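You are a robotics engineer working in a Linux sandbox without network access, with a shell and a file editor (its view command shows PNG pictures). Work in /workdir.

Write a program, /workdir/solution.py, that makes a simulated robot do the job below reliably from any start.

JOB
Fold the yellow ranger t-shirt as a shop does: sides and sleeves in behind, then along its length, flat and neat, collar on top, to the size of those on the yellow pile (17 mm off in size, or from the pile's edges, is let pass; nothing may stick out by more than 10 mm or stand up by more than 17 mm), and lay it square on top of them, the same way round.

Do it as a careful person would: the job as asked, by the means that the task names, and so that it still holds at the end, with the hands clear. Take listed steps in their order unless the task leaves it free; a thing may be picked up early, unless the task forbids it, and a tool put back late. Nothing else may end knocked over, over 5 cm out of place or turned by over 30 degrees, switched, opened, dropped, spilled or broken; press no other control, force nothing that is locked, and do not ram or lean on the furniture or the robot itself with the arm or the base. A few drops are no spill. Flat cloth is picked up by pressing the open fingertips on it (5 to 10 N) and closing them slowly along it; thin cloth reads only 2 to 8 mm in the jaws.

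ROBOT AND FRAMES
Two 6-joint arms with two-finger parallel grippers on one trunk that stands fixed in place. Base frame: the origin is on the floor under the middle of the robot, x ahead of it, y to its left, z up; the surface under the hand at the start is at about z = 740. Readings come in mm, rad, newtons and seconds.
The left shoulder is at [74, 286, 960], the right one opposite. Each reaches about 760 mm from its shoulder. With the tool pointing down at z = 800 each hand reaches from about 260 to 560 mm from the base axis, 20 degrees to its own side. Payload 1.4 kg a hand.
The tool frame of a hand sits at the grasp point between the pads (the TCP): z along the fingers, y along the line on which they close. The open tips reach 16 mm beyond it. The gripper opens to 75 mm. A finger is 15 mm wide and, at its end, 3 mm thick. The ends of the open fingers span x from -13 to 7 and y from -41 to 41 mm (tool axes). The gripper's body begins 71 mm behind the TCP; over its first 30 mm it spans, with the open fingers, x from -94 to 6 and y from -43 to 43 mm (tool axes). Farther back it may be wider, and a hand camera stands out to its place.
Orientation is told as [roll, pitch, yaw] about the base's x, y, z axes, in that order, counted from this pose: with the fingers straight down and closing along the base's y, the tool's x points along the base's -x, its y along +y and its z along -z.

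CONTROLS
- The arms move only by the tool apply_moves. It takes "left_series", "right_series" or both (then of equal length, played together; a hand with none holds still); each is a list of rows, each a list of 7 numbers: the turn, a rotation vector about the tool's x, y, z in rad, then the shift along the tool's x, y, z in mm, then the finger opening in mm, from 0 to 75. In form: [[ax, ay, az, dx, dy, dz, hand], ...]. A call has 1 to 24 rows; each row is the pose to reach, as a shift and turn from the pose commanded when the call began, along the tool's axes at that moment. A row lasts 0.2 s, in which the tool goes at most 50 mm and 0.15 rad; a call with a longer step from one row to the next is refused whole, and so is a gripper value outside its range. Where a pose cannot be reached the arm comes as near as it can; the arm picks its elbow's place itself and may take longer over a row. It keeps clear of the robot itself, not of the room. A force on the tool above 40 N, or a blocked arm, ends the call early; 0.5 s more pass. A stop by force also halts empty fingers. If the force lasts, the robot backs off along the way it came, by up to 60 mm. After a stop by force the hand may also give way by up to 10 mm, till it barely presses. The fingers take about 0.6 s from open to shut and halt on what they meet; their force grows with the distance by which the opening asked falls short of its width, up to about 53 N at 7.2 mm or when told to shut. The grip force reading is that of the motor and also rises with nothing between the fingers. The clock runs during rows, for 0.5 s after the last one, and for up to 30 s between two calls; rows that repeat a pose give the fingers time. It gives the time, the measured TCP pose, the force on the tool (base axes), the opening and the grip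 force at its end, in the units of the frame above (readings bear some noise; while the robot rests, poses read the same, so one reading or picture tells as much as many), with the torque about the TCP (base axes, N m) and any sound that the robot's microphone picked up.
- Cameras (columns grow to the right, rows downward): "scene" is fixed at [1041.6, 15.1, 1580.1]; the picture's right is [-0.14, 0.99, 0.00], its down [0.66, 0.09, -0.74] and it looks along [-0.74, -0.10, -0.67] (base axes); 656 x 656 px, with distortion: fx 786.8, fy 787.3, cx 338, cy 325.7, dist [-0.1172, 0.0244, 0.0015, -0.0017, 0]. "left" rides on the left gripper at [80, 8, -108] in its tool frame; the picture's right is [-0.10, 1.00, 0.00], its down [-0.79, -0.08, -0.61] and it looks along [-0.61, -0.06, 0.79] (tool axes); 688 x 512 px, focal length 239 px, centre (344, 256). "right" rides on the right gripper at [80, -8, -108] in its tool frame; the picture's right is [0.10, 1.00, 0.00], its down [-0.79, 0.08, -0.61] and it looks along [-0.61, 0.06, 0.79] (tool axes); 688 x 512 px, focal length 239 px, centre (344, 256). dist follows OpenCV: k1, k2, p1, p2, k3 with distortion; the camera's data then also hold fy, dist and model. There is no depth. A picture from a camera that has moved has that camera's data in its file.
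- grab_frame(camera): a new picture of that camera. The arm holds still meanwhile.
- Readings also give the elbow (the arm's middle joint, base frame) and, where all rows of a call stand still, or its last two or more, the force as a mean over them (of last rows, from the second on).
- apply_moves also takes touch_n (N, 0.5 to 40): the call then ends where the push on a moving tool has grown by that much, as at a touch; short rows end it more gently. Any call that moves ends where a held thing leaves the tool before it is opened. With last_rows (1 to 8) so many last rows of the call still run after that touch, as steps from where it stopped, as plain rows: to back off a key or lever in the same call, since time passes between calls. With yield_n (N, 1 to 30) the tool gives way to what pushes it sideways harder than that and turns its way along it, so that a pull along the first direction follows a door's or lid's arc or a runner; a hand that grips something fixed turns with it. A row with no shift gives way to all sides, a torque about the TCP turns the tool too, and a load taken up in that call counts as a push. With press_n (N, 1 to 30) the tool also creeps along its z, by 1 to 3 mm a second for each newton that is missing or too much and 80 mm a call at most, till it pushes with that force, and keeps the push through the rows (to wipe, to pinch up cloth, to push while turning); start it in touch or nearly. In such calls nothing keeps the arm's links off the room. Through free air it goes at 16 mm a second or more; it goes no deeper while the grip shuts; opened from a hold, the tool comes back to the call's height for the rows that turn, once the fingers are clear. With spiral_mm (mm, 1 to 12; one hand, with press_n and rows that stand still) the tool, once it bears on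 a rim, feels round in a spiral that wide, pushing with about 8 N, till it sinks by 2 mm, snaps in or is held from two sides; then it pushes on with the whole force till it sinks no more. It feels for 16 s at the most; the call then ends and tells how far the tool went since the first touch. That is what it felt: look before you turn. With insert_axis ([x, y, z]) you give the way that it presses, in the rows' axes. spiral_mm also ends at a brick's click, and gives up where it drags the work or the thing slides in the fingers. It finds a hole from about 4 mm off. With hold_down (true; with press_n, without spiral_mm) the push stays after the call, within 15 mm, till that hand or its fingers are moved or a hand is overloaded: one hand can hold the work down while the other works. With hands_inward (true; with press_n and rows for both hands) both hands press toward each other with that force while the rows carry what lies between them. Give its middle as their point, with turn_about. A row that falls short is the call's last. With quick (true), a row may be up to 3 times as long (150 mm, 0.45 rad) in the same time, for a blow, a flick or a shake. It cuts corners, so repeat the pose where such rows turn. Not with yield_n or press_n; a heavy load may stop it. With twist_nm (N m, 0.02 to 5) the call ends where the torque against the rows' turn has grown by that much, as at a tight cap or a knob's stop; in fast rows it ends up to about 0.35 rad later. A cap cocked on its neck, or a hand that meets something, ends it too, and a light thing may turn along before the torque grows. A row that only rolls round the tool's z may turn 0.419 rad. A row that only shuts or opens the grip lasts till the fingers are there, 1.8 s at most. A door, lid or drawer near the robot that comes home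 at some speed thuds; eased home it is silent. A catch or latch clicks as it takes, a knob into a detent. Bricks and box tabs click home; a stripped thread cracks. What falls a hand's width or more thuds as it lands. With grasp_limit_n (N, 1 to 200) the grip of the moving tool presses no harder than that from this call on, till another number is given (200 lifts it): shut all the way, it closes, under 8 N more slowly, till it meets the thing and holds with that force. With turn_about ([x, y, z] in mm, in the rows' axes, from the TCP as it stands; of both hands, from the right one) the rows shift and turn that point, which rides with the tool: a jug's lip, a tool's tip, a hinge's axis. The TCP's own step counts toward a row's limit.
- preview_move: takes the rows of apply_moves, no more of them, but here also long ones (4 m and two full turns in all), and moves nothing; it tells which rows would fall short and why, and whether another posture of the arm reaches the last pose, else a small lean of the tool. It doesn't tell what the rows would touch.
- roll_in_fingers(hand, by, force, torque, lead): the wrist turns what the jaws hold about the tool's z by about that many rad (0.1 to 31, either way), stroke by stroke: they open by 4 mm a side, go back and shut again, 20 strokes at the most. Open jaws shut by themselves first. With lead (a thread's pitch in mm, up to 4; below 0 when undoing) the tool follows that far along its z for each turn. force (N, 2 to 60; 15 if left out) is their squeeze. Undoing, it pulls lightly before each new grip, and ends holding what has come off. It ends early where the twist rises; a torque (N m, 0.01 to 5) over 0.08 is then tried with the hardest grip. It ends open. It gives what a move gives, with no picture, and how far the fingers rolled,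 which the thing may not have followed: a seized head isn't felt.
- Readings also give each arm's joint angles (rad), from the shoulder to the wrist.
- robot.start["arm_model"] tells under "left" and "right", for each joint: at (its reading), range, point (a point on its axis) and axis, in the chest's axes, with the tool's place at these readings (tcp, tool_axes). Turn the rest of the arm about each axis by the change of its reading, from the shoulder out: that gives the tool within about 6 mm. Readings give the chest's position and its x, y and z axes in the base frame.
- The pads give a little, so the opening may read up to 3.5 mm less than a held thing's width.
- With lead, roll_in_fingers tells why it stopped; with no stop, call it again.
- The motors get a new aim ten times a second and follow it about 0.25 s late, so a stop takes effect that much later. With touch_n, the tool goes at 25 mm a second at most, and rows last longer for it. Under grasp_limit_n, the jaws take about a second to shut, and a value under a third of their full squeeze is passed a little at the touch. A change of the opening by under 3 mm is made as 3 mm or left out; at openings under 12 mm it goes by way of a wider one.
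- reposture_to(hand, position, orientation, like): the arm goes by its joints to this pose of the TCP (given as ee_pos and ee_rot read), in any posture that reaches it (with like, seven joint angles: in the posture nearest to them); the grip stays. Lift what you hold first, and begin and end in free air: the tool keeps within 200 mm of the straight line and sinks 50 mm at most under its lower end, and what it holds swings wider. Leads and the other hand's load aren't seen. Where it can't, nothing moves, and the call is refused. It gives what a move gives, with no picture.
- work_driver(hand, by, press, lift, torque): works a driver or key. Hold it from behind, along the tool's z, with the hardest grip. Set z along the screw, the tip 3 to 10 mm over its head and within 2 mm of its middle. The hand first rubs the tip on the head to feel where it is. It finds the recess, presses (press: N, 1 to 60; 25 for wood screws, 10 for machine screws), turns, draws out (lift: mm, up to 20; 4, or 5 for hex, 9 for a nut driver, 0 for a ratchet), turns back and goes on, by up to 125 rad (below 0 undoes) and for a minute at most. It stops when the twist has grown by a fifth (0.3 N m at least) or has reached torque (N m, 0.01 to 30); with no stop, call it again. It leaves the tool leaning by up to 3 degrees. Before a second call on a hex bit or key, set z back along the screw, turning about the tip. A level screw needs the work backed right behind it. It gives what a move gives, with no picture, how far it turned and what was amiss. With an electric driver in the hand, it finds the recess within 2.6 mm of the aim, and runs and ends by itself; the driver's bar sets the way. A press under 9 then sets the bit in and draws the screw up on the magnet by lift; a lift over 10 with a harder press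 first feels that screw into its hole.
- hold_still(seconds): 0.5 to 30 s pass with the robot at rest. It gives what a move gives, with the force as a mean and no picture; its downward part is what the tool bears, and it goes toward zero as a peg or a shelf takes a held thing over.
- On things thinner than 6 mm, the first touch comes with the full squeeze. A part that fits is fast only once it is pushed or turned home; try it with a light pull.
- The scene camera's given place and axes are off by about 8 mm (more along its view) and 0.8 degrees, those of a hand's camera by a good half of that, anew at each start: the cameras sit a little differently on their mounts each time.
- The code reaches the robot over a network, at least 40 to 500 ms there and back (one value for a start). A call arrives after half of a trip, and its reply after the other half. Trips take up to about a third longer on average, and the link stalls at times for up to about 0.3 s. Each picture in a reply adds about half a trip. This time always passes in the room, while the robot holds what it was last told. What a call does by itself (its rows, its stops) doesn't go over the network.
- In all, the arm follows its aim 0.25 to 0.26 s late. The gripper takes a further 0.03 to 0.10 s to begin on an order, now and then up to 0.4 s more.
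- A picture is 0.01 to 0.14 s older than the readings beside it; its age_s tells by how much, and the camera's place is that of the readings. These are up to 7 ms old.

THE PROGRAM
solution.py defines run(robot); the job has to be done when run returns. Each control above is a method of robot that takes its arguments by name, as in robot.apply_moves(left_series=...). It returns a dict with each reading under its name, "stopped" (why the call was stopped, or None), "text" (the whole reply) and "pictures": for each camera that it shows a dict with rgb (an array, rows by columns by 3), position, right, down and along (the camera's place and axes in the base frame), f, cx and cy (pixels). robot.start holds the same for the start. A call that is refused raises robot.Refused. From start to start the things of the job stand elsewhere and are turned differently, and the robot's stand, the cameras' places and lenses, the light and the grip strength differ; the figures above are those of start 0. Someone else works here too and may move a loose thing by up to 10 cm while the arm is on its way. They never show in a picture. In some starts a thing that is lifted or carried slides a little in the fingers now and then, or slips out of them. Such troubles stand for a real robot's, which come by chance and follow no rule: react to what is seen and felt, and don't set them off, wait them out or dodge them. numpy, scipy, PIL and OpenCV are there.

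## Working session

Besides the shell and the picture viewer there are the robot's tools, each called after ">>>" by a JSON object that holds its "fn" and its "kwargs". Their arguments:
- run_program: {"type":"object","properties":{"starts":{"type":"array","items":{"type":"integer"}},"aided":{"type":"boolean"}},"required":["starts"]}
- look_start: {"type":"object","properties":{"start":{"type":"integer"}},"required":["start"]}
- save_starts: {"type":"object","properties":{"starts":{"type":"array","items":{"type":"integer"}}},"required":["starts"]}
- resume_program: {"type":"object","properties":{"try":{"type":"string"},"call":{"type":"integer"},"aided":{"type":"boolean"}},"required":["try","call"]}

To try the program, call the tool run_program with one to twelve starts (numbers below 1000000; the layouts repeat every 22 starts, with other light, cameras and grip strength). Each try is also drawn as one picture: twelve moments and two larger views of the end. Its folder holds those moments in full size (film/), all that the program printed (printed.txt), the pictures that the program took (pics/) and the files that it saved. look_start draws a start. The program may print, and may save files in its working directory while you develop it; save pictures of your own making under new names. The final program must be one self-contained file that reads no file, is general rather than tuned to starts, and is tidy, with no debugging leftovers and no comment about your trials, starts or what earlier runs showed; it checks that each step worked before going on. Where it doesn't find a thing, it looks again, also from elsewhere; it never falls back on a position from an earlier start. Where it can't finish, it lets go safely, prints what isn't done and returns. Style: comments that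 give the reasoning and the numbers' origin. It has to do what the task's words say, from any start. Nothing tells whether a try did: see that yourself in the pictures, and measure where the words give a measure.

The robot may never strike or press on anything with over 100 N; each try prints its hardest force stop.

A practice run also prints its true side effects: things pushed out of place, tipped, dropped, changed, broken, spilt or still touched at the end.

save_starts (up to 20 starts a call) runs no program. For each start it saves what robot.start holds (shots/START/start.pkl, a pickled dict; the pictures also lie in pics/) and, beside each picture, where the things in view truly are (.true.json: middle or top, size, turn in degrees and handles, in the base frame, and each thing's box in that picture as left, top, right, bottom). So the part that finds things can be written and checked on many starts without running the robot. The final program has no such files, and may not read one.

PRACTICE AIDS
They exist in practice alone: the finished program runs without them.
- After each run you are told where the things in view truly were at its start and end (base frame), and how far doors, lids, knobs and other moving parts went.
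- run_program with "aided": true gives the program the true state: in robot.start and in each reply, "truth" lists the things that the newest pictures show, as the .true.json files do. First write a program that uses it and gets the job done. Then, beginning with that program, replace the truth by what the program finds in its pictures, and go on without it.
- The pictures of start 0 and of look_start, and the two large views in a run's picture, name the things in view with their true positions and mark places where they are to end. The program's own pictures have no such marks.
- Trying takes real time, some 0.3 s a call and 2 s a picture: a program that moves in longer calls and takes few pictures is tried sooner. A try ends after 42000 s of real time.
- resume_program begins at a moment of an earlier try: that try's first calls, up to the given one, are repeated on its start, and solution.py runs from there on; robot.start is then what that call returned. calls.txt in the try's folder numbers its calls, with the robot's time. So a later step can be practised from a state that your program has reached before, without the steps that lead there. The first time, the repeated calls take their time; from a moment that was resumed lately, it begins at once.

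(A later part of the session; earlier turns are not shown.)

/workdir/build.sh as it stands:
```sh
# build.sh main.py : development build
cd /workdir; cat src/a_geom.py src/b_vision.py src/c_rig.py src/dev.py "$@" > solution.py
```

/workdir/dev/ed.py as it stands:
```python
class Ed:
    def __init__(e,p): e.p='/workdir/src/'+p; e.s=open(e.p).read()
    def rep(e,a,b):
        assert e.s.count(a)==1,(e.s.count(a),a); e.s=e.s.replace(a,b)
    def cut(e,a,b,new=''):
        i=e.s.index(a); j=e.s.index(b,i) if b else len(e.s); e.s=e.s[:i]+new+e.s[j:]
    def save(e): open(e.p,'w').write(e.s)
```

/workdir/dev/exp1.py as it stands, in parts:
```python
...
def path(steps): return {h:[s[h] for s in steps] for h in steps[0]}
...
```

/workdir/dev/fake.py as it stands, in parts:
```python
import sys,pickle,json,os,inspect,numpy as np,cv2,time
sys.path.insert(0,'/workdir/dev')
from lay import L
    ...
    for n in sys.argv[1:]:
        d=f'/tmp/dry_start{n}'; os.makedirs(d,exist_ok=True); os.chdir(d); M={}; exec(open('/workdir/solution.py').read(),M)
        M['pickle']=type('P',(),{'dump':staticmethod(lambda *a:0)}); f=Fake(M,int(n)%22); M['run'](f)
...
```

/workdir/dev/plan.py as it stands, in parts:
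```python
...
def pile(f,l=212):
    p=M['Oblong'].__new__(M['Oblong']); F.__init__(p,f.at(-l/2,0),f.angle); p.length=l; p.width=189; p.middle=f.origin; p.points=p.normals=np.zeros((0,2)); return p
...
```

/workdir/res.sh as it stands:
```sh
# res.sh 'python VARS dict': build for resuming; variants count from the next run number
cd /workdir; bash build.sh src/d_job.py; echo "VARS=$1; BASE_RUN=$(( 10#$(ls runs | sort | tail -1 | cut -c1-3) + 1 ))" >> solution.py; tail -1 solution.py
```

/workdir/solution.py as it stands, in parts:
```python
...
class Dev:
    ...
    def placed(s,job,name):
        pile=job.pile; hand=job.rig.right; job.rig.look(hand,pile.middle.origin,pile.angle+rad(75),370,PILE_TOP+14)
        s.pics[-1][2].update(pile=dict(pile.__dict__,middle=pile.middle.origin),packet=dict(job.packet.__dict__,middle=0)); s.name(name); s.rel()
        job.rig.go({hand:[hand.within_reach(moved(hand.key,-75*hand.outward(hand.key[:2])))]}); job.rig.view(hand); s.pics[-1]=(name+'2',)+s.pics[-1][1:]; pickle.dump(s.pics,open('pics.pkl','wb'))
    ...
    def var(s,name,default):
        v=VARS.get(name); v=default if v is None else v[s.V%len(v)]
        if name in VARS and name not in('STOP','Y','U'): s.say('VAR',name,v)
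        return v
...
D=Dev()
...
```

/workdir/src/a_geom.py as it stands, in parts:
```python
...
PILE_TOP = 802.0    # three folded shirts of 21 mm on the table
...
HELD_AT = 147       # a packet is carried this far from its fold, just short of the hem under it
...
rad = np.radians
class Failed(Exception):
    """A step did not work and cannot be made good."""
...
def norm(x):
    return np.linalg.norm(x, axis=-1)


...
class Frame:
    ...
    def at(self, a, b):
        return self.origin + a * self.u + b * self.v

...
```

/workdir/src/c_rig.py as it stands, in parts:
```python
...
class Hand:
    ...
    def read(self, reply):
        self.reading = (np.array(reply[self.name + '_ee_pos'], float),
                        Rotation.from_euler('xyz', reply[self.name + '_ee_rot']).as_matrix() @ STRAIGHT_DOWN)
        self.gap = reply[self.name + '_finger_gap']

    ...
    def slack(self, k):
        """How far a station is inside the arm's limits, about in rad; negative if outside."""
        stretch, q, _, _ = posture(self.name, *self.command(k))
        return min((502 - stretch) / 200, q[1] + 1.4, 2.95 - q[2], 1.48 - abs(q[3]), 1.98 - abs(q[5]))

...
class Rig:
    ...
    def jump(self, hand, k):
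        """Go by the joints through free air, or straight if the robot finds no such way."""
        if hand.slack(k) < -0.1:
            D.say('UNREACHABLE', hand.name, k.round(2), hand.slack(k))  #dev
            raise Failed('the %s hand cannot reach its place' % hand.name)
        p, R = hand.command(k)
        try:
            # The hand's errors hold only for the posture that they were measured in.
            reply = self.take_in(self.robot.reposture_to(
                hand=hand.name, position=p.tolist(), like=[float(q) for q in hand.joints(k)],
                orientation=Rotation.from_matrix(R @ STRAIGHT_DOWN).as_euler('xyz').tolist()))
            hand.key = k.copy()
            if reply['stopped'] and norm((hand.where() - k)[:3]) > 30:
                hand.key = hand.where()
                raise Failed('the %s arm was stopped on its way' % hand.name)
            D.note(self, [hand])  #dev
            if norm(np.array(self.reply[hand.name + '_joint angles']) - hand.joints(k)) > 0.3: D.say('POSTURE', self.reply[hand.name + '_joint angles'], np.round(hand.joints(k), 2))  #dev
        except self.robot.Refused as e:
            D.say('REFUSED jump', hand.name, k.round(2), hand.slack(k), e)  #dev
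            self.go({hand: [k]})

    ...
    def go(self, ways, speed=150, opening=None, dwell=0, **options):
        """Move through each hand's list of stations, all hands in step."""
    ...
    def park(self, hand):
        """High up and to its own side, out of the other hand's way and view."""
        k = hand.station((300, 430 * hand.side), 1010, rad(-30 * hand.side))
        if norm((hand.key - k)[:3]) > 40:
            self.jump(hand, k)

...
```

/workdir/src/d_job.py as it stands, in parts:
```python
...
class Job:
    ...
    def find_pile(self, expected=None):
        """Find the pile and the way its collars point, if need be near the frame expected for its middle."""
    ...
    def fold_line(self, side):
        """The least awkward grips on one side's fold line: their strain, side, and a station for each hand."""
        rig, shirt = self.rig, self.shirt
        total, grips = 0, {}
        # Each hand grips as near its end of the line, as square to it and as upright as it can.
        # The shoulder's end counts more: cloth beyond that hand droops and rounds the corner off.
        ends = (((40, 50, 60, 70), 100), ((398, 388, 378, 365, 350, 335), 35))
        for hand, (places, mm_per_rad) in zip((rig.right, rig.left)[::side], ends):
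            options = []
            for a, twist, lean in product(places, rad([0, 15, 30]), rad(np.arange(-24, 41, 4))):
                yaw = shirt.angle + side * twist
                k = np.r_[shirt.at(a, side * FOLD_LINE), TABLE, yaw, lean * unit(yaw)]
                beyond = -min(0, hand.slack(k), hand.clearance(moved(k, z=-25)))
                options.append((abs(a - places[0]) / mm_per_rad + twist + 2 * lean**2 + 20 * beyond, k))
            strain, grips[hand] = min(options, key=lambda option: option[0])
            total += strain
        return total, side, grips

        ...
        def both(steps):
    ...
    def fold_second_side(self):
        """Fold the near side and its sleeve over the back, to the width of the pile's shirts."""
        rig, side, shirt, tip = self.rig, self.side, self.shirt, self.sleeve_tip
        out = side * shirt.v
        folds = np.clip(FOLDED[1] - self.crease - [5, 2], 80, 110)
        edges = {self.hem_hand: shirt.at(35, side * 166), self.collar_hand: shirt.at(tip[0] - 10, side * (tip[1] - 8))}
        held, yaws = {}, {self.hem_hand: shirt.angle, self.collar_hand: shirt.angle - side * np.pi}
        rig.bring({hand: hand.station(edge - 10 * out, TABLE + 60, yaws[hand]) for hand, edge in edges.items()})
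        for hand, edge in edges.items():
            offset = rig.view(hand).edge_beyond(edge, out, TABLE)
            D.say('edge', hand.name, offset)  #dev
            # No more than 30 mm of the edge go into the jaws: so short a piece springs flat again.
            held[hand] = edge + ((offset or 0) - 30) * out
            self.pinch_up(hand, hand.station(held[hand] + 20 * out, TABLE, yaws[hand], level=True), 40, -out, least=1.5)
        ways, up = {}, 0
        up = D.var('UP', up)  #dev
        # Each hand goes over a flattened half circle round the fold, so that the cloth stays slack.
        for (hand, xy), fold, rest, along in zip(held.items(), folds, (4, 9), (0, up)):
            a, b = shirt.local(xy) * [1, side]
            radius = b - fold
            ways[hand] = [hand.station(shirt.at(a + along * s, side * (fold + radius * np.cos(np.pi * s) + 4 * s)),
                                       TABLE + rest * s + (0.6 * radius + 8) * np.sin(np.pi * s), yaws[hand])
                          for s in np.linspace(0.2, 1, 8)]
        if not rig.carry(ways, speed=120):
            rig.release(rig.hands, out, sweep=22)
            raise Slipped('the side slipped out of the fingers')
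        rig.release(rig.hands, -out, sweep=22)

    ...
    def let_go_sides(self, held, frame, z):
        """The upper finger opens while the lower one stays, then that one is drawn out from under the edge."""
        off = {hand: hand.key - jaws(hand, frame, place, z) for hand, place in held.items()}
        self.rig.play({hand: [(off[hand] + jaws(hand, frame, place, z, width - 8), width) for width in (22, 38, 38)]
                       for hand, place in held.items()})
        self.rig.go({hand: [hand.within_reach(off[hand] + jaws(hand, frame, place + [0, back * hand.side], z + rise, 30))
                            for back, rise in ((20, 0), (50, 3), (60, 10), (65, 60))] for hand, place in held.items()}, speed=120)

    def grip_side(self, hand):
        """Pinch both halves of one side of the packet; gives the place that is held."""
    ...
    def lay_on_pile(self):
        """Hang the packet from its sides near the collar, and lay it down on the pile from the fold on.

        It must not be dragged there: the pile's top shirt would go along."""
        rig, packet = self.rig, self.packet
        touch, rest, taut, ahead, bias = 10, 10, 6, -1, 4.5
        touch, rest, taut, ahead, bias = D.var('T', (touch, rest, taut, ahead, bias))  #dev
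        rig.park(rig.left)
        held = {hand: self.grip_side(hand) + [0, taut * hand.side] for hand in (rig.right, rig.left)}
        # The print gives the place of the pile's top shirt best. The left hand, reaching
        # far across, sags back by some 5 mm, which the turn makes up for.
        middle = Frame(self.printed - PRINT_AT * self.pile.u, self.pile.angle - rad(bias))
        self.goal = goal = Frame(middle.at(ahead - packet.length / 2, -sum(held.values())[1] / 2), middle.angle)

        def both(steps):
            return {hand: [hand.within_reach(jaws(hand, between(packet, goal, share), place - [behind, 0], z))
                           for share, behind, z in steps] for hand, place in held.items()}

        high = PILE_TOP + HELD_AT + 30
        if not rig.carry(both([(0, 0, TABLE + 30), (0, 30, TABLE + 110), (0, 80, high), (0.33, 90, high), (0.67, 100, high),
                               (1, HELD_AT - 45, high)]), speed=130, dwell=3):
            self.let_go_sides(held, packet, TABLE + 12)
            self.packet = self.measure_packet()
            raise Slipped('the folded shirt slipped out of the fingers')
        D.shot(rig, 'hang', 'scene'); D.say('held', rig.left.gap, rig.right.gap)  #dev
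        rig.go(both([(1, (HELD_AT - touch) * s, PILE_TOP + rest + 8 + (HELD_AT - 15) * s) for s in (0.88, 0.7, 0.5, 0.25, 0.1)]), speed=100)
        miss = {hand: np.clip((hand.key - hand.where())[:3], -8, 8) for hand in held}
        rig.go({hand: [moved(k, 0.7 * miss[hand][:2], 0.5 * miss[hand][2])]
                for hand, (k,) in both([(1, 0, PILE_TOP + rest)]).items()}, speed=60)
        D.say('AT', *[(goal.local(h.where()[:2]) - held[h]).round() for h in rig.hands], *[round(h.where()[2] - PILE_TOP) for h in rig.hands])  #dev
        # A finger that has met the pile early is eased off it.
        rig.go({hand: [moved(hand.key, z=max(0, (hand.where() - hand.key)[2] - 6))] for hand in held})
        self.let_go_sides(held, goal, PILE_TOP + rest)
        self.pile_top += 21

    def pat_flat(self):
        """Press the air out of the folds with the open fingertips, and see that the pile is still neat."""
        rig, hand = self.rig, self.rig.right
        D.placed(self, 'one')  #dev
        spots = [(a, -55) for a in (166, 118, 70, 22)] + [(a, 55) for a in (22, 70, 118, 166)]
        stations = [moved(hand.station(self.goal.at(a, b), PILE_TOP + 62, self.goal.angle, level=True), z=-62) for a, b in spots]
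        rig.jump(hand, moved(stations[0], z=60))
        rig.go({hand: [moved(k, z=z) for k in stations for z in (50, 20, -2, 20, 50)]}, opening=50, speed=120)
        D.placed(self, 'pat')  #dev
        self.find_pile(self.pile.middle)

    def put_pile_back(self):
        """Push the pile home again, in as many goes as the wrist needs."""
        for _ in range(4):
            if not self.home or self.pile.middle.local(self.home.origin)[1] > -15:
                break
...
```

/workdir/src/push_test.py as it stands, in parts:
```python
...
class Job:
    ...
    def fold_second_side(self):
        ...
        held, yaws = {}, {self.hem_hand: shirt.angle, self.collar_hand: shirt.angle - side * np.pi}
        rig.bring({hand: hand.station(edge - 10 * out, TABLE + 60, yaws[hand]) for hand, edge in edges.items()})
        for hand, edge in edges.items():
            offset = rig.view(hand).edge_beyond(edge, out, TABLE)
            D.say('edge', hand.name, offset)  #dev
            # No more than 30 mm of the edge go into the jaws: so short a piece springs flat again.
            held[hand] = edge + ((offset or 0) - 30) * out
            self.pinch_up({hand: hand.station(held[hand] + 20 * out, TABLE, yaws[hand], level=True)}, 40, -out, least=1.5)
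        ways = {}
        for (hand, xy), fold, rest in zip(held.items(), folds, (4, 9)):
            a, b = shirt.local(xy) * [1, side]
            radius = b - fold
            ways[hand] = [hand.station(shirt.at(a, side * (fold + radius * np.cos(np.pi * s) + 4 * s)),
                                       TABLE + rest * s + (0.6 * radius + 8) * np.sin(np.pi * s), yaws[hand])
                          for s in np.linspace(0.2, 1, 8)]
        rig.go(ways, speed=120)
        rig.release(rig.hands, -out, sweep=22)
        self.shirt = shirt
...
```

```bash
cd /workdir && cp src/d_job.py src/d_job_048.py && cat > /tmp/e1.py <<'EOF'
import sys; sys.path.insert(0,'/workdir/dev')
from ed import Ed
e=Ed('d_job.py')
e.rep("""        ways, up = {}, 0
        up = D.var('UP', up)  #dev
""","""        ways = {}
""")
e.rep("for (hand, xy), fold, rest, along in zip(held.items(), folds, (4, 9), (0, up)):","for (hand, xy), fold, rest in zip(held.items(), folds, (4, 9)):")
e.rep("shirt.at(a + along * s, side *","shirt.at(a, side *")
e.rep("""        touch, rest, taut, ahead, bias = 10, 10, 6, -1, 4.5
        touch, rest, taut, ahead, bias = D.var('T', (touch, rest, taut, ahead, bias))  #dev
        rig.park(rig.left)
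        held = {hand: self.grip_side(hand) + [0, taut * hand.side] for hand in (rig.right, rig.left)}
""","""        rig.park(rig.left)
        # Each hand aims 6 mm wide, which keeps the packet taut between the soft arms.
        held = {hand: self.grip_side(hand) + [0, 6 * hand.side] for hand in (rig.right, rig.left)}
""")
e.rep("self.pile.angle - rad(bias))","self.pile.angle - rad(4.5))")
e.rep("middle.at(ahead - packet.length / 2,","middle.at(-1 - packet.length / 2,")
e.rep("""        rig.go(both([(1, (HELD_AT - touch) * s, PILE_TOP + rest + 8 + (HELD_AT - 15) * s) for s in (0.88, 0.7, 0.5, 0.25, 0.1)]), speed=100)
""","""        # The hanging fold touches down just inside the pile's edge, and the rest rolls out from there.
        # The lower fingers end half the packet's thickness above the pile.
        rest = PILE_TOP + 10
        rig.go(both([(1, (HELD_AT - 10) * s, rest + 8 + (HELD_AT - 15) * s) for s in (0.88, 0.7, 0.5, 0.25, 0.1)]), speed=100)
""")
e.rep("both([(1, 0, PILE_TOP + rest)])","both([(1, 0, rest)])")
e.rep("self.let_go_sides(held, goal, PILE_TOP + rest)","self.let_go_sides(held, goal, rest)")
e.rep("""        D.placed(self, 'pat')  #dev
        self.find_pile(self.pile.middle)
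""","""        D.placed(self, 'pat')  #dev
        below = self.printed
        self.find_pile(self.pile.middle)
        # A shirt that lies square and the same way round has its print over that of the one below.
        if norm(self.printed - below) > 35:
            raise Failed('the shirt does not lie square on the pile')
""")
e.save()
e=Ed('c_rig.py')
e.rep("except self.robot.Refused as e:","except self.robot.Refused:")
e.rep("hand.slack(k), e)  #dev","hand.slack(k))  #dev")
e.save()
EOF
python3 /tmp/e1.py
cat > src/head.py <<'EOF'
"""Fold a spread t-shirt as a shop does and lay it on the pile of its kind.

1. Both hand cameras find the shirt, whose known outline also calibrates the soft arms.
2. The shirt is lifted by one fold line and laid on its face: the first side is in.
3. The other side and its sleeve are folded over the back.
4. The strip is slid round, and the shoulders are laid over onto the hem: collar on top.
5. The packet is carried to the pile, laid down from its fold on, and patted flat.
A pile that only one hand reaches is pushed nearer for step 5, and back afterwards.
"""
EOF
cat > final.sh <<'EOF'
# final.sh : the finished program, without development lines
cd /workdir; cat src/head.py src/a_geom.py src/b_vision.py src/c_rig.py src/d_job.py | grep -v '#dev$' | cat -s > /tmp/final_raw.py
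python3 - <<'PY'
import re
s=open('/tmp/final_raw.py').read()
s=re.sub(r'\n\n+(?=(def |class |# -----))','\n\n\n',s)
s=re.sub(r'(# -----[^\n]*\n(?:#[^\n]*\n)*)\n\n',r'\1\n',s)
# two blank lines between the end of a definition and constants that follow it
s=re.sub(r'(\n    [^\n]*\n)\n(?=[A-Z#])',r'\1\n\n',s)
open('/workdir/solution.py','w').write(s.rstrip()+'\n')
PY
EOF
bash build.sh src/d_job.py && timeout 300 python3 dev/fake.py 3 2>&1 | tail -3; bash final.sh; grep -n "D\.\|VARS\|#dev" solution.py; python3 -m pyflakes solution.py 2>&1 | head; wc -l solution.py; python3 -c "import solution"; cat dev/fake.py | head -70
```

```text
The shirt lies folded on the pile.
-- 3 t 219 ['40. l -0.05 4 [ 171.  220. 1108.] [-80.  35. -26.]']
393:            distance, near, facing = SPREAD.match(shirt, points, normals)
746:        guess = SPREAD.search(self.views[:2], TABLE)[0].at(220, 0)
751:            shirt, score = SPREAD.search(views, TABLE)
761:            seen = SPREAD.fit(shirt, *map(np.vstack, zip(*outlines)), reach=())[1]
763:            agree = min(SPREAD.agreement(shirt, *outline) for outline in outlines)
877:            if np.sum(SPREAD.match(self.shirt, points, normals)[0] < 15) > 0.5 * len(points):
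931:            shirt, seen = SPREAD.fit(self.shirt, points[open_half], normals[open_half])
943:        out_of_shape = cKDTree(q).query(SPREAD.points[SPREAD.points[:, 1] > 30])[0].max()
python3.13: No module named pyflakes
1329 solution.py
import sys,pickle,json,os,inspect,numpy as np,cv2,time
sys.path.insert(0,'/workdir/dev')
from lay import L
from scipy.spatial.transform import Rotation
# dry run: an ideal arm, cloth drawn where the program expects it
class Fake:
    class Refused(Exception): pass
    def __init__(s,M,n):
        s.M=M; s.start=pickle.load(open(f'/workdir/shots/{n}/start.pkl','rb')); s.lay=L[n]; s.r=dict(s.start); s.R0=M['STRAIGHT_DOWN']
        s.P={h:(np.array(s.r[h+'_ee_pos']),Rotation.from_euler('xyz',s.r[h+'_ee_rot']).as_matrix()@s.R0) for h in('left','right')}; s.mount={}
        for h,(p,R) in s.P.items(): c,A=M['camera_pose'](s.start['pictures'][h]); s.mount[h]=(R.T@(c-p),R.T@A)
    def out(s):
        for h,(p,R) in s.P.items(): s.r[h+'_ee_pos']=(p+[0,0,max(0,743-(p+R@s.M['TIPS'])[2])]).tolist(); s.r[h+'_ee_rot']=Rotation.from_matrix(R@s.R0).as_euler('xyz').tolist()
        return dict(s.r)
    def reposture_to(s,hand,position,orientation,like): s.P[hand]=(np.array(position),Rotation.from_euler('xyz',orientation).as_matrix()@s.R0); s.r['t']+=1.5; s.r[hand+'_joint angles']=like; return s.out()
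    def apply_moves(s,**kw):
        for h in('left','right'):
            rows=kw.get(h+'_series')
            if rows:
                a=np.array([[0]*7]+rows); assert len(rows)<=24; T=s.M['turn']
                assert np.linalg.norm(np.diff(a[:,3:6],axis=0),axis=1).max()<=50,'step'
                w=max(np.linalg.norm(s.M['turn_vector'](T(x[:3]).T@T(y[:3]))) for x,y in zip(a,a[1:])); assert w<=0.15,('turn',w)
                p,R=s.P[h]; s.P[h]=(p+R@a[-1,3:6],R@T(a[-1,:3])); n=len(rows); s.r[h+'_finger_gap']=max(6,rows[-1][6])
                if 'insert_axis' in kw and n==3: s.P[h]=(s.P[h][0]+30*R@kw['insert_axis'],s.P[h][1])
        s.r['t']+=n*.2+.8; return s.out()
    def hold_still(s,seconds): return s.out()
    def grab_frame(s,camera):
        M=s.M; F=M['Frame']
        if camera=='scene': return {'pictures':{'scene':s.start['pictures']['scene']}}
        st=inspect.stack(); names=[f.function for f in st]; job=[f.frame.f_locals['self'] for f in st if type(f.frame.f_locals.get('self')).__name__=='Job'][0]
        p,R=s.P[camera]; c=p+R@s.mount[camera][0]; A=R@s.mount[camera][1]
        v,u=np.mgrid[:512:2,:688:2]; ray=np.stack([(u-344)/239,(v-256)/239,np.ones(u.shape)],-1)@A.T; im=np.full((256,344,3),(150,140,130),np.uint8)
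        def draw(poly,z,col):
            xy=c[:2]+ray[...,:2]*((z-c[2])/np.minimum(ray[...,2],-1e-3))[...,None]; m=np.zeros((2400,2400),np.uint8); cv2.fillPoly(m,[np.round(poly+1200).astype(np.int32)],1)
            im[cv2.remap(m,(xy[...,0]+1200).astype(np.float32),(xy[...,1]+1200).astype(np.float32),cv2.INTER_NEAREST)>0]=col
        box=lambda a0,a1,w:np.array([(a0,w),(a1,w),(a1,-w),(a0,-w)],float); Y=(170,130,40); S=M['SHIRT']; placed=getattr(job,'placed',False)
        if 'fold_second_side' in names or 'measure_turned' in names: sh=job.shirt.world(np.c_[S[:,0],np.maximum(S[:,1]*job.side,-96)*job.side])
        elif 'fold_in_half' in names and 'view' in names and s.r['left_finger_gap']<7: sh=job.shirt.world(box(112,332,94))
        elif 'swing_round' in names or 'fold_in_half' in names: sh=job.shirt.world(box(0,432,94))
        elif job.pile_top>810: sh=None; placed=True
        elif 'lab' in names or 'lay_on_pile' in names or 'bring_pile_near' in names: sh=job.shirt.world(box(0,215,94))
        else: sh=F(s.lay[0],s.lay[1]).world(S)
        if not placed: draw(sh,743,Y)
        pile=F(s.lay[2],s.lay[3]) if s.lay[2] is not None else F((512,-476),0)
        if 'push_pile' in names: l=st[names.index('push_pile')].frame.f_locals; s.pile=M['between'](l['start'],l['end'],l['shares'][-1])
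        pile=getattr(s,'pile',pile)
        for z in (750,765,780,792): draw(pile.world(box(-113,102,90)),z,Y)
        draw(pile.world(box(-60,0,40)),802,(50,110,45))
        return {'pictures':{camera:dict(rgb=cv2.resize(im,(688,512)),position=c,right=A[:,0],down=A[:,1],along=A[:,2],f=239.,cx=344.5,cy=256.5)}}
if __name__=='__main__':
    for n in sys.argv[1:]:
        d=f'/tmp/dry_start{n}'; os.makedirs(d,exist_ok=True); os.chdir(d); M={}; exec(open('/workdir/solution.py').read(),M)
        M['pickle']=type('P',(),{'dump':staticmethod(lambda *a:0)}); f=Fake(M,int(n)%22); M['run'](f)
        print('--',n,'t',round(f.r['t']),[l.strip()[:3]+l.strip()[11:].replace('PATH slack','') for l in open('log.txt') if 'PATH' in l or 'UNR' in l or 'Error' in l or 'Failed' in l])
```

>>> {"fn": "run_program", "kwargs": {"starts": [6072,6095,6120,6145,6169,6193,6217,6241,6264,6289,6312,6319], "aided": false}}

```text
start 6072: the program ran to its end; ended at 250 s after 187 calls; force stops 0; side effects: none; picture: runs/048_start6072/film.png
truly, at the start (base frame, mm): yellow ranger t-shirt middle [431.0, -85.0, 742.0], its own corners (two of the hem, then the upper outer ends) [[186.0, 62.0, 742.0], [214.0, -270.0, 742.0], [566.0, -327.0, 743.0], [524.0, 176.0, 743.0]], the middle of its top edge [633.0, -68.0, 742.0], 100% lying open; folded yellow t-shirt middle [354.0, -588.0, 792.0], turned -120.0 degrees; folded yellow t-shirt middle [359.0, -590.0, 771.0], turned -119.0 degrees; folded yellow t-shirt middle [356.0, -583.0, 750.0], turned -122.0 degrees
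truly, at the end (base frame, mm): yellow ranger t-shirt middle [353.0, -571.0, 814.0], its own corners (two of the hem, then the upper outer ends) [[442.0, -592.0, 810.0], [400.0, -657.0, 812.0], [386.0, -546.0, 811.0], [361.0, -640.0, 816.0]], the middle of its top edge [454.0, -623.0, 804.0], 29% lying open; folded yellow t-shirt middle [367.0, -576.0, 750.0], turned -117.0 degrees
The shirt lies folded on the pile.

start 6095: the program ran to its end; ended at 267 s after 158 calls; force stops 0; side effects: none; picture: runs/048_start6095/film.png
truly, at the start (base frame, mm): yellow ranger t-shirt middle [494.0, -44.0, 742.0], its own corners (two of the hem, then the upper outer ends) [[234.0, 72.0, 742.0], [301.0, -254.0, 742.0], [657.0, -268.0, 743.0], [555.0, 226.0, 743.0]], the middle of its top edge [693.0, -3.0, 742.0], 100% lying open; folded yellow t-shirt middle [363.0, -487.0, 792.0], turned -61.0 degrees; folded yellow t-shirt middle [372.0, -488.0, 771.0], turned -60.0 degrees; folded yellow t-shirt middle [365.0, -487.0, 750.0], turned -62.0 degrees
truly, at the end (base frame, mm): yellow ranger t-shirt middle [361.0, -493.0, 813.0], its own corners (two of the hem, then the upper outer ends) [[402.0, -422.0, 809.0], [436.0, -504.0, 813.0], [371.0, -451.0, 807.0], [433.0, -501.0, 819.0]], the middle of its top edge [456.0, -435.0, 804.0], 30% lying open; folded yellow t-shirt middle [378.0, -483.0, 792.0], turned -61.0 degrees; folded yellow t-shirt middle [382.0, -476.0, 771.0], turned -61.0 degrees; folded yellow t-shirt middle [376.0, -478.0, 750.0], turned -63.0 degrees
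The shirt lies folded on the pile.

start 6120: the program ran to its end; ended at 260 s after 151 calls; force stops 0; side effects: none; picture: runs/048_start6120/film.png
truly, at the start (base frame, mm): yellow ranger t-shirt middle [421.0, -91.0, 742.0], its own corners (two of the hem, then the upper outer ends) [[186.0, 70.0, 742.0], [193.0, -263.0, 742.0], [542.0, -341.0, 743.0], [530.0, 164.0, 743.0]], the middle of its top edge [624.0, -86.0, 742.0], 100% lying open; folded yellow t-shirt middle [298.0, -412.0, 792.0], turned -92.0 degrees; folded yellow t-shirt middle [308.0, -415.0, 771.0], turned -91.0 degrees; folded yellow t-shirt middle [302.0, -411.0, 750.0], turned -94.0 degrees
truly, at the end (base frame, mm): yellow ranger t-shirt middle [287.0, -413.0, 813.0], its own corners (two of the hem, then the upper outer ends) [[364.0, -379.0, 805.0], [342.0, -465.0, 813.0], [341.0, -382.0, 811.0], [318.0, -469.0, 817.0]], the middle of its top edge [408.0, -406.0, 804.0], 30% lying open; folded yellow t-shirt middle [307.0, -417.0, 792.0], turned -93.0 degrees
The shirt lies folded on the pile.

start 6145: the program ran to its end; ended at 254 s after 151 calls; force stops 0; side effects: none; picture: runs/048_start6145/film.png
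truly, at the start (base frame, mm): yellow ranger t-shirt middle [519.0, -52.0, 742.0], its own corners (two of the hem, then the upper outer ends) [[252.0, 50.0, 742.0], [338.0, -272.0, 742.0], [694.0, -266.0, 743.0], [565.0, 222.0, 743.0]], the middle of its top edge [715.0, 0.0, 742.0], 100% lying open; folded yellow t-shirt middle [412.0, -484.0, 792.0], turned -102.0 degrees; folded yellow t-shirt middle [421.0, -495.0, 771.0], turned -101.0 degrees; folded yellow t-shirt middle [416.0, -487.0, 750.0], turned -103.0 degrees
truly, at the end (base frame, mm): yellow ranger t-shirt middle [398.0, -485.0, 813.0], its own corners (two of the hem, then the upper outer ends) [[473.0, -458.0, 811.0], [446.0, -546.0, 812.0], [453.0, -467.0, 811.0], [439.0, -530.0, 824.0]], the middle of its top edge [503.0, -504.0, 811.0], 30% lying open; folded yellow t-shirt middle [424.0, -492.0, 750.0], turned -104.0 degrees
The shirt lies folded on the pile.

start 6169: the program ran to its end; ended at 264 s after 151 calls; force stops 0; side effects: none; picture: runs/048_start6169/film.png
truly, at the start (base frame, mm): yellow ranger t-shirt middle [489.0, -21.0, 742.0], its own corners (two of the hem, then the upper outer ends) [[314.0, 205.0, 742.0], [220.0, -115.0, 742.0], [527.0, -295.0, 743.0], [671.0, 188.0, 743.0]], the middle of its top edge [683.0, -79.0, 742.0], 100% lying open
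truly, at the end (base frame, mm): yellow ranger t-shirt middle [491.0, -481.0, 814.0], its own corners (two of the hem, then the upper outer ends) [[568.0, -482.0, 811.0], [546.0, -543.0, 811.0], [554.0, -457.0, 820.0], [510.0, -508.0, 807.0]], the middle of its top edge [599.0, -529.0, 804.0], 30% lying open; folded yellow t-shirt middle [503.0, -493.0, 792.0], turned -114.0 degrees; folded yellow t-shirt middle [510.0, -494.0, 771.0], turned -113.0 degrees; folded yellow t-shirt middle [504.0, -490.0, 750.0], turned -114.0 degrees
The shirt lies folded on the pile.

start 6193: the program ran to its end; ended at 273 s after 151 calls; force stops 0; side effects: none; picture: runs/048_start6193/film.png
truly, at the start (base frame, mm): yellow ranger t-shirt middle [512.0, 94.0, 742.0], its own corners (two of the hem, then the upper outer ends) [[244.0, 191.0, 742.0], [334.0, -129.0, 742.0], [691.0, -118.0, 743.0], [554.0, 367.0, 743.0]], the middle of its top edge [707.0, 148.0, 742.0], 100% lying open; folded yellow t-shirt middle [376.0, -346.0, 792.0], turned -101.0 degrees; folded yellow t-shirt middle [385.0, -357.0, 771.0], turned -100.0 degrees; folded yellow t-shirt middle [380.0, -349.0, 750.0], turned -102.0 degrees
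truly, at the end (base frame, mm): yellow ranger t-shirt middle [361.0, -352.0, 814.0], its own corners (two of the hem, then the upper outer ends) [[457.0, -332.0, 806.0], [426.0, -407.0, 810.0], [329.0, -397.0, 812.0], [389.0, -408.0, 821.0]], the middle of its top edge [478.0, -372.0, 804.0], 28% lying open; folded yellow t-shirt middle [384.0, -351.0, 792.0], turned -101.0 degrees; folded yellow t-shirt middle [393.0, -362.0, 771.0], turned -100.0 degrees; folded yellow t-shirt middle [387.0, -357.0, 750.0], turned -103.0 degrees
The shirt lies folded on the pile.

start 6217: the program ran to its end; ended at 234 s after 151 calls; force stops 0; side effects: none; picture: runs/048_start6217/film.png
truly, at the start (base frame, mm): yellow ranger t-shirt middle [496.0, 13.0, 742.0], its own corners (two of the hem, then the upper outer ends) [[237.0, 132.0, 742.0], [301.0, -195.0, 742.0], [657.0, -213.0, 743.0], [560.0, 283.0, 743.0]], the middle of its top edge [695.0, 52.0, 742.0], 100% lying open; folded yellow t-shirt middle [450.0, -385.0, 792.0], turned -91.0 degrees; folded yellow t-shirt middle [461.0, -387.0, 771.0], turned -90.0 degrees; folded yellow t-shirt middle [454.0, -383.0, 750.0], turned -93.0 degrees
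truly, at the end (base frame, mm): yellow ranger t-shirt middle [436.0, -386.0, 814.0], its own corners (two of the hem, then the upper outer ends) [[518.0, -347.0, 806.0], [490.0, -423.0, 815.0], [430.0, -405.0, 808.0], [487.0, -425.0, 824.0]], the middle of its top edge [553.0, -387.0, 804.0], 29% lying open; folded yellow t-shirt middle [452.0, -385.0, 792.0], turned -92.0 degrees; folded yellow t-shirt middle [462.0, -388.0, 771.0], turned -91.0 degrees; folded yellow t-shirt middle [456.0, -389.0, 750.0], turned -94.0 degrees
The shirt lies folded on the pile.

start 6241: the program ran to its end; ended at 315 s after 185 calls; force stops 0; side effects: none; picture: runs/048_start6241/film.png
truly, at the start (base frame, mm): yellow ranger t-shirt middle [418.0, -136.0, 742.0], its own corners (two of the hem, then the upper outer ends) [[179.0, 20.0, 742.0], [194.0, -313.0, 742.0], [544.0, -383.0, 743.0], [521.0, 121.0, 743.0]], the middle of its top edge [621.0, -127.0, 742.0], 100% lying open
truly, at the end (base frame, mm): yellow ranger t-shirt middle [381.0, -620.0, 814.0], its own corners (two of the hem, then the upper outer ends) [[434.0, -555.0, 809.0], [464.0, -644.0, 811.0], [384.0, -673.0, 818.0], [449.0, -638.0, 825.0]], the middle of its top edge [496.0, -578.0, 804.0], 29% lying open; folded yellow t-shirt middle [409.0, -603.0, 771.0], turned -72.0 degrees; folded yellow t-shirt middle [401.0, -599.0, 750.0], turned -71.0 degrees
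The shirt lies folded on the pile.

start 6264: the program ran to its end; ended at 217 s after 151 calls; force stops 0; side effects: none; picture: runs/048_start6264/film.png
truly, at the start (base frame, mm): yellow ranger t-shirt middle [479.0, 128.0, 742.0], its own corners (two of the hem, then the upper outer ends) [[221.0, 250.0, 742.0], [282.0, -78.0, 742.0], [637.0, -99.0, 743.0], [546.0, 397.0, 743.0]], the middle of its top edge [679.0, 165.0, 742.0], 100% lying open; folded yellow t-shirt middle [401.0, -419.0, 792.0], turned -96.0 degrees; folded yellow t-shirt middle [410.0, -426.0, 771.0], turned -95.0 degrees; folded yellow t-shirt middle [405.0, -422.0, 750.0], turned -98.0 degrees
truly, at the end (base frame, mm): yellow ranger t-shirt middle [385.0, -423.0, 814.0], its own corners (two of the hem, then the upper outer ends) [[469.0, -393.0, 815.0], [450.0, -479.0, 813.0], [408.0, -416.0, 807.0], [430.0, -482.0, 818.0]], the middle of its top edge [501.0, -434.0, 804.0], 30% lying open; folded yellow t-shirt middle [400.0, -426.0, 750.0], turned -98.0 degrees
The shirt lies folded on the pile.

start 6289: the program ran to its end; ended at 127 s after 96 calls; force stops 2, the hardest at 40 N; side effects: none; picture: runs/048_start6289/film.png
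truly, at the start (base frame, mm): yellow ranger t-shirt middle [541.0, -52.0, 742.0], its own corners (two of the hem, then the upper outer ends) [[324.0, 134.0, 742.0], [296.0, -198.0, 742.0], [634.0, -313.0, 743.0], [676.0, 190.0, 743.0]], the middle of its top edge [743.0, -69.0, 742.0], 100% lying open; folded yellow t-shirt middle [500.0, -491.0, 792.0], turned -122.0 degrees; folded yellow t-shirt middle [505.0, -494.0, 771.0], turned -121.0 degrees; folded yellow t-shirt middle [503.0, -487.0, 750.0], turned -123.0 degrees
truly, at the end (base frame, mm): yellow ranger t-shirt middle [441.0, 45.0, 754.0], its own corners (two of the hem, then the upper outer ends) [[507.0, 35.0, 748.0], [518.0, 8.0, 748.0], [495.0, 87.0, 756.0], [446.0, 33.0, 747.0]], the middle of its top edge [555.0, 58.0, 742.0], 27% lying open; folded yellow t-shirt middle [500.0, -491.0, 792.0], turned -122.0 degrees; folded yellow t-shirt middle [505.0, -494.0, 771.0], turned -121.0 degrees; folded yellow t-shirt middle [503.0, -487.0, 750.0], turned -123.0 degrees
Not done: getting at the pile, laying the shirt on the pile, leaving it flat and square. Reason: the right arm was stopped on its way.

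start 6312: the program ran to its end; ended at 260 s after 177 calls; force stops 0; side effects: none; picture: runs/048_start6312/film.png
truly, at the start (base frame, mm): yellow ranger t-shirt middle [492.0, -115.0, 742.0], its own corners (two of the hem, then the upper outer ends) [[210.0, -67.0, 742.0], [356.0, -366.0, 742.0], [705.0, -292.0, 743.0], [485.0, 162.0, 743.0]], the middle of its top edge [674.0, -27.0, 742.0], 100% lying open; folded yellow t-shirt middle [494.0, -552.0, 792.0], turned -103.0 degrees; folded yellow t-shirt middle [503.0, -563.0, 771.0], turned -102.0 degrees; folded yellow t-shirt middle [498.0, -554.0, 750.0], turned -105.0 degrees
truly, at the end (base frame, mm): yellow ranger t-shirt middle [482.0, -548.0, 813.0], its own corners (two of the hem, then the upper outer ends) [[566.0, -537.0, 807.0], [535.0, -629.0, 810.0], [538.0, -532.0, 811.0], [523.0, -601.0, 815.0]], the middle of its top edge [588.0, -595.0, 804.0], 29% lying open; folded yellow t-shirt middle [491.0, -550.0, 792.0], turned -104.0 degrees; folded yellow t-shirt middle [501.0, -557.0, 771.0], turned -103.0 degrees; folded yellow t-shirt middle [497.0, -553.0, 750.0], turned -104.0 degrees
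The shirt lies folded on the pile.

start 6319: the program ran to its end; ended at 271 s after 158 calls; force stops 0; side effects: none; picture: runs/048_start6319/film.png
truly, at the start (base frame, mm): yellow ranger t-shirt middle [450.0, -26.0, 742.0], its own corners (two of the hem, then the upper outer ends) [[257.0, 183.0, 742.0], [190.0, -143.0, 742.0], [512.0, -297.0, 743.0], [613.0, 198.0, 743.0]], the middle of its top edge [649.0, -67.0, 742.0], 100% lying open; folded yellow t-shirt middle [331.0, -508.0, 792.0], turned -75.0 degrees; folded yellow t-shirt middle [342.0, -505.0, 771.0], turned -74.0 degrees; folded yellow t-shirt middle [335.0, -499.0, 750.0], turned -77.0 degrees
truly, at the end (base frame, mm): yellow ranger t-shirt middle [325.0, -515.0, 813.0], its own corners (two of the hem, then the upper outer ends) [[391.0, -444.0, 810.0], [410.0, -524.0, 810.0], [358.0, -462.0, 823.0], [350.0, -518.0, 807.0]], the middle of its top edge [440.0, -486.0, 804.0], 31% lying open
The shirt lies folded on the pile.
```

```bash
cd /workdir && ls runs | grep ^048 && ls runs/048_start6289 runs/048_start6289/film runs/048_start6289/pics && tail -15 runs/048_start6289/calls.txt | cut -c1-260
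```

```text
048_start6072
048_start6095
048_start6120
048_start6145
048_start6169
048_start6193
048_start6217
048_start6241
048_start6264
048_start6289
048_start6312
048_start6319
runs/048_start6289:
calls.txt
film
film.png
pics
printed.txt
solution.py

runs/048_start6289/film:
00_0s.png
01_11s.png
02_24s.png
03_38s.png
04_54s.png
05_65s.png
06_71s.png
07_83s.png
08_95s.png
09_107s.png
10_120s.png
11_127s.png

runs/048_start6289/pics:
000_left.json
000_left.png
000_right.json
000_right.png
000_scene.json
000_scene.png
003_left.json
003_left.png
007_right.json
007_right.png
009_right.json
009_right.png
011_right.json
011_right.png
013_right.json
013_right.png
017_left.json
017_left.png
019_left.json
019_left.png
021_left.json
021_left.png
025_right.json
025_right.png
028_left.json
028_left.png
055_right.json
055_right.png
058_left.json
058_left.png
065_right.json
065_right.png
080_right.json
080_right.png
093_right.json
093_right.png
097_left.json
097_left.png
098_right.json
098_right.png
106_left.json
106_left.png
107_right.json
107_right.png
82 108.2 s apply_moves
83 108.9 s apply_moves
84 110.2 s apply_moves
85 112.0 s apply_moves
86 112.9 s apply_moves
87 117.1 s apply_moves
88 117.1 s grab_frame
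89 117.2 s grab_frame
90 119.5 s apply_moves
91 121.0 s apply_moves
92 121.6 s apply_moves
93 122.9 s reposture_to
94 124.1 s apply_moves
95 125.5 s reposture_to
96 126.7 s reposture_to
```

View /workdir/runs/048_start6289/film.png

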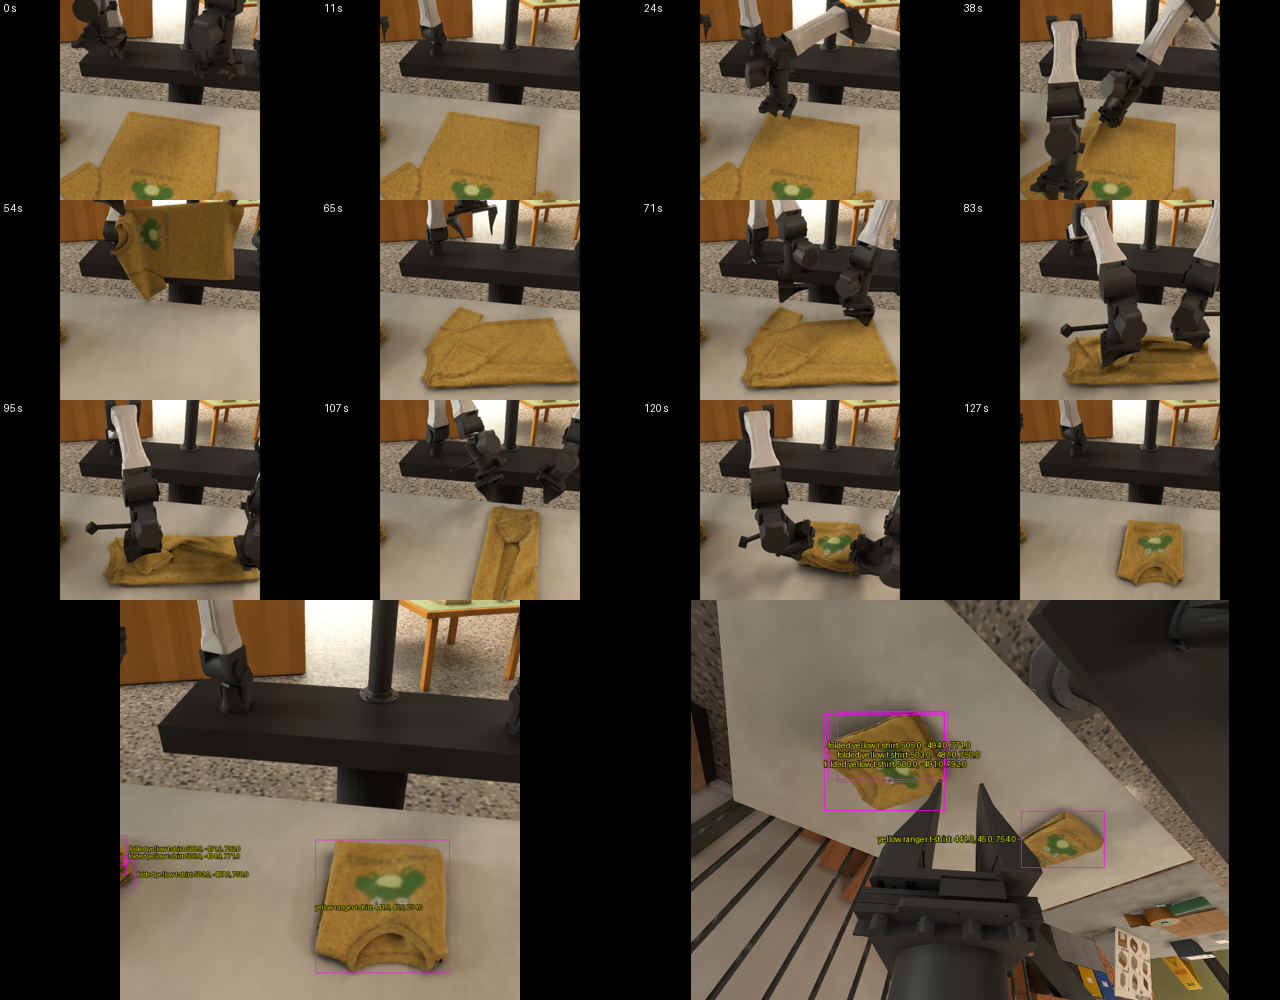

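```bash
cd /workdir && cp solution.py src/final_048.py && cat > solution.py <<'EOF'
def run(robot):
    print(robot.start['text'])
EOF
cat res.sh; ls dev
```

```text
# res.sh 'python VARS dict': build for resuming; variants count from the next run number
cd /workdir; bash build.sh src/d_job.py; echo "VARS=$1; BASE_RUN=$(( 10#$(ls runs | sort | tail -1 | cut -c1-3) + 1 ))" >> solution.py; tail -1 solution.py
S.py
all2_left.png
all2_right.png
all_left.png
all_right.png
all_scene.png
back.py
both.sh
cal.pkl
cor.py
cor2.py
crop.py
d_job_020.py
dock.py
e.py
ed.py
exp1.py
exp2.py
exp3.py
exp4.py
exp5.py
exp5a.py
exp6.py
fake.py
far.py
fr.py
fro.py
fro2.py
glob1.py
glob2.py
glob3.py
gs.py
hem.py
hm.py
hm2.py
hov.py
hp.py
hw.py
kin.py
lat.py
lay.py
ld.py
len.py
lg.sh
lib0.py
lib1.py
load.py
low.py
low2.py
low3.py
m.png
m1.png
m2.png
m3.png
mont.py
off.py
ortho.py
plan.py
q.sh
r.py
reach2.py
reach3.py
reach4.py
s.py
sc.py
sh.py
sides.py
slv.py
src_err.py
st.py
stiff.py
sum.sh
sv.py
t1.py
t2.py
t3.py
t4.py
t5.py
t6.py
t7.py
t8.py
tab.py
tab2.py
tab3.py
te.py
tr.sh
two.py
v.py
vis.py
```

>>> {"fn": "resume_program", "kwargs": {"try": "048_start6289", "call": 92}}

```text
start 6289: the program ran to its end; ended at 122 s after 0 calls; force stops 1, the hardest at 40 N; side effects: ranger tee is still touched; picture: runs/049_start6289/film.png
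truly, at the start (base frame, mm): yellow ranger t-shirt middle [541.0, -52.0, 742.0], its own corners (two of the hem, then the upper outer ends) [[324.0, 134.0, 742.0], [296.0, -198.0, 742.0], [634.0, -313.0, 743.0], [676.0, 190.0, 743.0]], the middle of its top edge [743.0, -69.0, 742.0], 100% lying open; folded yellow t-shirt middle [500.0, -491.0, 792.0], turned -122.0 degrees; folded yellow t-shirt middle [505.0, -494.0, 771.0], turned -121.0 degrees; folded yellow t-shirt middle [503.0, -487.0, 750.0], turned -123.0 degrees
truly, at the end (base frame, mm): yellow ranger t-shirt middle [440.0, 44.0, 754.0], its own corners (two of the hem, then the upper outer ends) [[507.0, 35.0, 748.0], [518.0, 9.0, 748.0], [495.0, 86.0, 757.0], [446.0, 33.0, 747.0]], the middle of its top edge [550.0, 58.0, 753.0], 27% lying open; folded yellow t-shirt middle [503.0, -487.0, 750.0], turned -123.0 degrees; folded yellow t-shirt middle [500.0, -491.0, 792.0], turned -122.0 degrees; folded yellow t-shirt middle [505.0, -494.0, 771.0], turned -121.0 degrees
t: 121.6
left_ee_pos: [594.3, 115.8, 800.7]
left_ee_rot: [0.107, -0.654, -1.735]
left_wrist_force: [3.4, -0.6, 0.5]
left_torque: [0.06, 0.04, 0.05]
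left_finger_gap: 30.0
left_gripper_force: 0.1
left_joint angles: [0.218, 1.318, 0.0, 0.473, 1.18, 0.929, -1.424]
left_elbow: [329.0, 241.1, 1026.1]
right_ee_pos: [540.8, -56.1, 784.8]
right_ee_rot: [0.133, -0.577, 1.571]
right_wrist_force: [1.1, 1.2, -0.1]
right_torque: [0.05, 0.03, 0.02]
right_finger_gap: 30.0
right_gripper_force: 0.2
right_joint angles: [0.363, 1.391, 0.0, 0.368, 1.302, 0.984, -1.223]
right_elbow: [321.9, -200.9, 1007.1]
left joints allow a turn about the tool's z of: [0.524, 0.0]
right joints allow a turn about the tool's z of: [0.0, -0.698]
chest position: [0.1, -0.0, 960.0]
chest axes: [[1.0, 0.0, 0.0], [0.0, 1.0, 0.0], [0.0, 0.0, 1.0]]
stops so far: 2, the hardest at 40 N
stopped in row 1 (left hand): the force on the tool passed its limit at 40 N (the readings are from after the stop); the commanded pose is now the measured one
```

>>> {"fn": "resume_program", "kwargs": {"try": "048_start6289", "call": 93}}

```text
start 6289: the program ran to its end; ended at 123 s after 0 calls; force stops 2, the hardest at 40 N; side effects: ranger tee is still touched; picture: runs/050_start6289/film.png
truly, at the start (base frame, mm): yellow ranger t-shirt middle [541.0, -52.0, 742.0], its own corners (two of the hem, then the upper outer ends) [[324.0, 134.0, 742.0], [296.0, -198.0, 742.0], [634.0, -313.0, 743.0], [676.0, 190.0, 743.0]], the middle of its top edge [743.0, -69.0, 742.0], 100% lying open; folded yellow t-shirt middle [500.0, -491.0, 792.0], turned -122.0 degrees; folded yellow t-shirt middle [505.0, -494.0, 771.0], turned -121.0 degrees; folded yellow t-shirt middle [503.0, -487.0, 750.0], turned -123.0 degrees
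truly, at the end (base frame, mm): yellow ranger t-shirt middle [440.0, 44.0, 754.0], its own corners (two of the hem, then the upper outer ends) [[507.0, 35.0, 748.0], [518.0, 9.0, 748.0], [495.0, 86.0, 757.0], [446.0, 33.0, 747.0]], the middle of its top edge [550.0, 58.0, 754.0], 27% lying open; folded yellow t-shirt middle [500.0, -491.0, 792.0], turned -122.0 degrees; folded yellow t-shirt middle [505.0, -494.0, 771.0], turned -121.0 degrees; folded yellow t-shirt middle [503.0, -487.0, 750.0], turned -123.0 degrees
t: 122.9
left_ee_pos: [585.7, 116.9, 791.1]
left_ee_rot: [0.072, -0.66, -1.712]
left_wrist_force: [-11.3, 1.1, -4.6]
left_torque: [-0.01, -0.33, 0.02]
left_finger_gap: 30.0
left_gripper_force: 0.7
left_joint angles: [0.215, 1.283, 0.0, 0.579, 1.133, 0.922, -1.421]
left_elbow: [327.0, 241.1, 1035.1]
right_ee_pos: [534.7, -256.0, 917.4]
right_ee_rot: [0.032, -0.33, 1.192]
right_wrist_force: [10.5, 7.4, -2.5]
right_torque: [-0.48, 0.32, -0.03]
right_finger_gap: 30.0
right_gripper_force: 0.2
right_joint angles: [0.066, 0.845, 0.0, 0.859, 1.323, 1.258, -1.115]
right_elbow: [275.9, -285.9, 1135.1]
chest position: [0.2, -0.0, 960.0]
chest axes: [[1.0, -0.0012, -0.0005], [0.0012, 1.0, -0.0002], [0.0005, 0.0002, 1.0]]
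stops so far: 3, the hardest at 40 N
stopped (left hand): the force on the tool passed its limit at 40 N (the readings are from after the stop); the commanded pose is now the measured one
```

>>> {"fn": "resume_program", "kwargs": {"try": "048_start6289", "call": 91}}

```text
start 6289: the program ran to its end; ended at 121 s after 0 calls; force stops 0; side effects: ranger tee is still touched; picture: runs/051_start6289/film.png
truly, at the start (base frame, mm): yellow ranger t-shirt middle [541.0, -52.0, 742.0], its own corners (two of the hem, then the upper outer ends) [[324.0, 134.0, 742.0], [296.0, -198.0, 742.0], [634.0, -313.0, 743.0], [676.0, 190.0, 743.0]], the middle of its top edge [743.0, -69.0, 742.0], 100% lying open; folded yellow t-shirt middle [500.0, -491.0, 792.0], turned -122.0 degrees; folded yellow t-shirt middle [505.0, -494.0, 771.0], turned -121.0 degrees; folded yellow t-shirt middle [503.0, -487.0, 750.0], turned -123.0 degrees
truly, at the end (base frame, mm): yellow ranger t-shirt middle [440.0, 44.0, 754.0], its own corners (two of the hem, then the upper outer ends) [[507.0, 35.0, 748.0], [518.0, 9.0, 748.0], [495.0, 86.0, 757.0], [446.0, 33.0, 747.0]], the middle of its top edge [549.0, 58.0, 754.0], 27% lying open; folded yellow t-shirt middle [503.0, -487.0, 750.0], turned -123.0 degrees; folded yellow t-shirt middle [500.0, -491.0, 792.0], turned -122.0 degrees; folded yellow t-shirt middle [505.0, -494.0, 771.0], turned -121.0 degrees
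t: 121.0
left_ee_pos: [595.4, 116.2, 796.6]
left_ee_rot: [0.103, -0.651, -1.737]
left_wrist_force: [-33.0, 6.3, -1.1]
left_torque: [0.06, -0.25, 0.02]
left_finger_gap: 30.0
left_gripper_force: 0.1
left_joint angles: [0.216, 1.356, 0.0, 0.408, 1.211, 0.932, -1.429]
left_elbow: [331.0, 240.1, 1016.1]
right_ee_pos: [540.9, -56.4, 785.0]
right_ee_rot: [0.133, -0.577, 1.571]
right_wrist_force: [3.9, 2.3, 0.0]
right_torque: [0.05, 0.04, 0.02]
right_finger_gap: 30.0
right_gripper_force: 0.2
right_joint angles: [0.361, 1.389, 0.0, 0.37, 1.3, 0.984, -1.223]
right_elbow: [321.9, -200.9, 1008.1]
left joints allow a turn about the tool's z of: [0.524, 0.0]
right joints allow a turn about the tool's z of: [0.0, -0.698]
chest position: [-0.0, -0.0, 960.0]
chest axes: [[1.0, 0.0, 0.0001], [0.0, 1.0, 0.0], [-0.0001, 0.0, 1.0]]
stops so far: 1
stopped in row 2 (left hand): the arm was blocked (hand on something outside); the commanded pose is now the measured one
```

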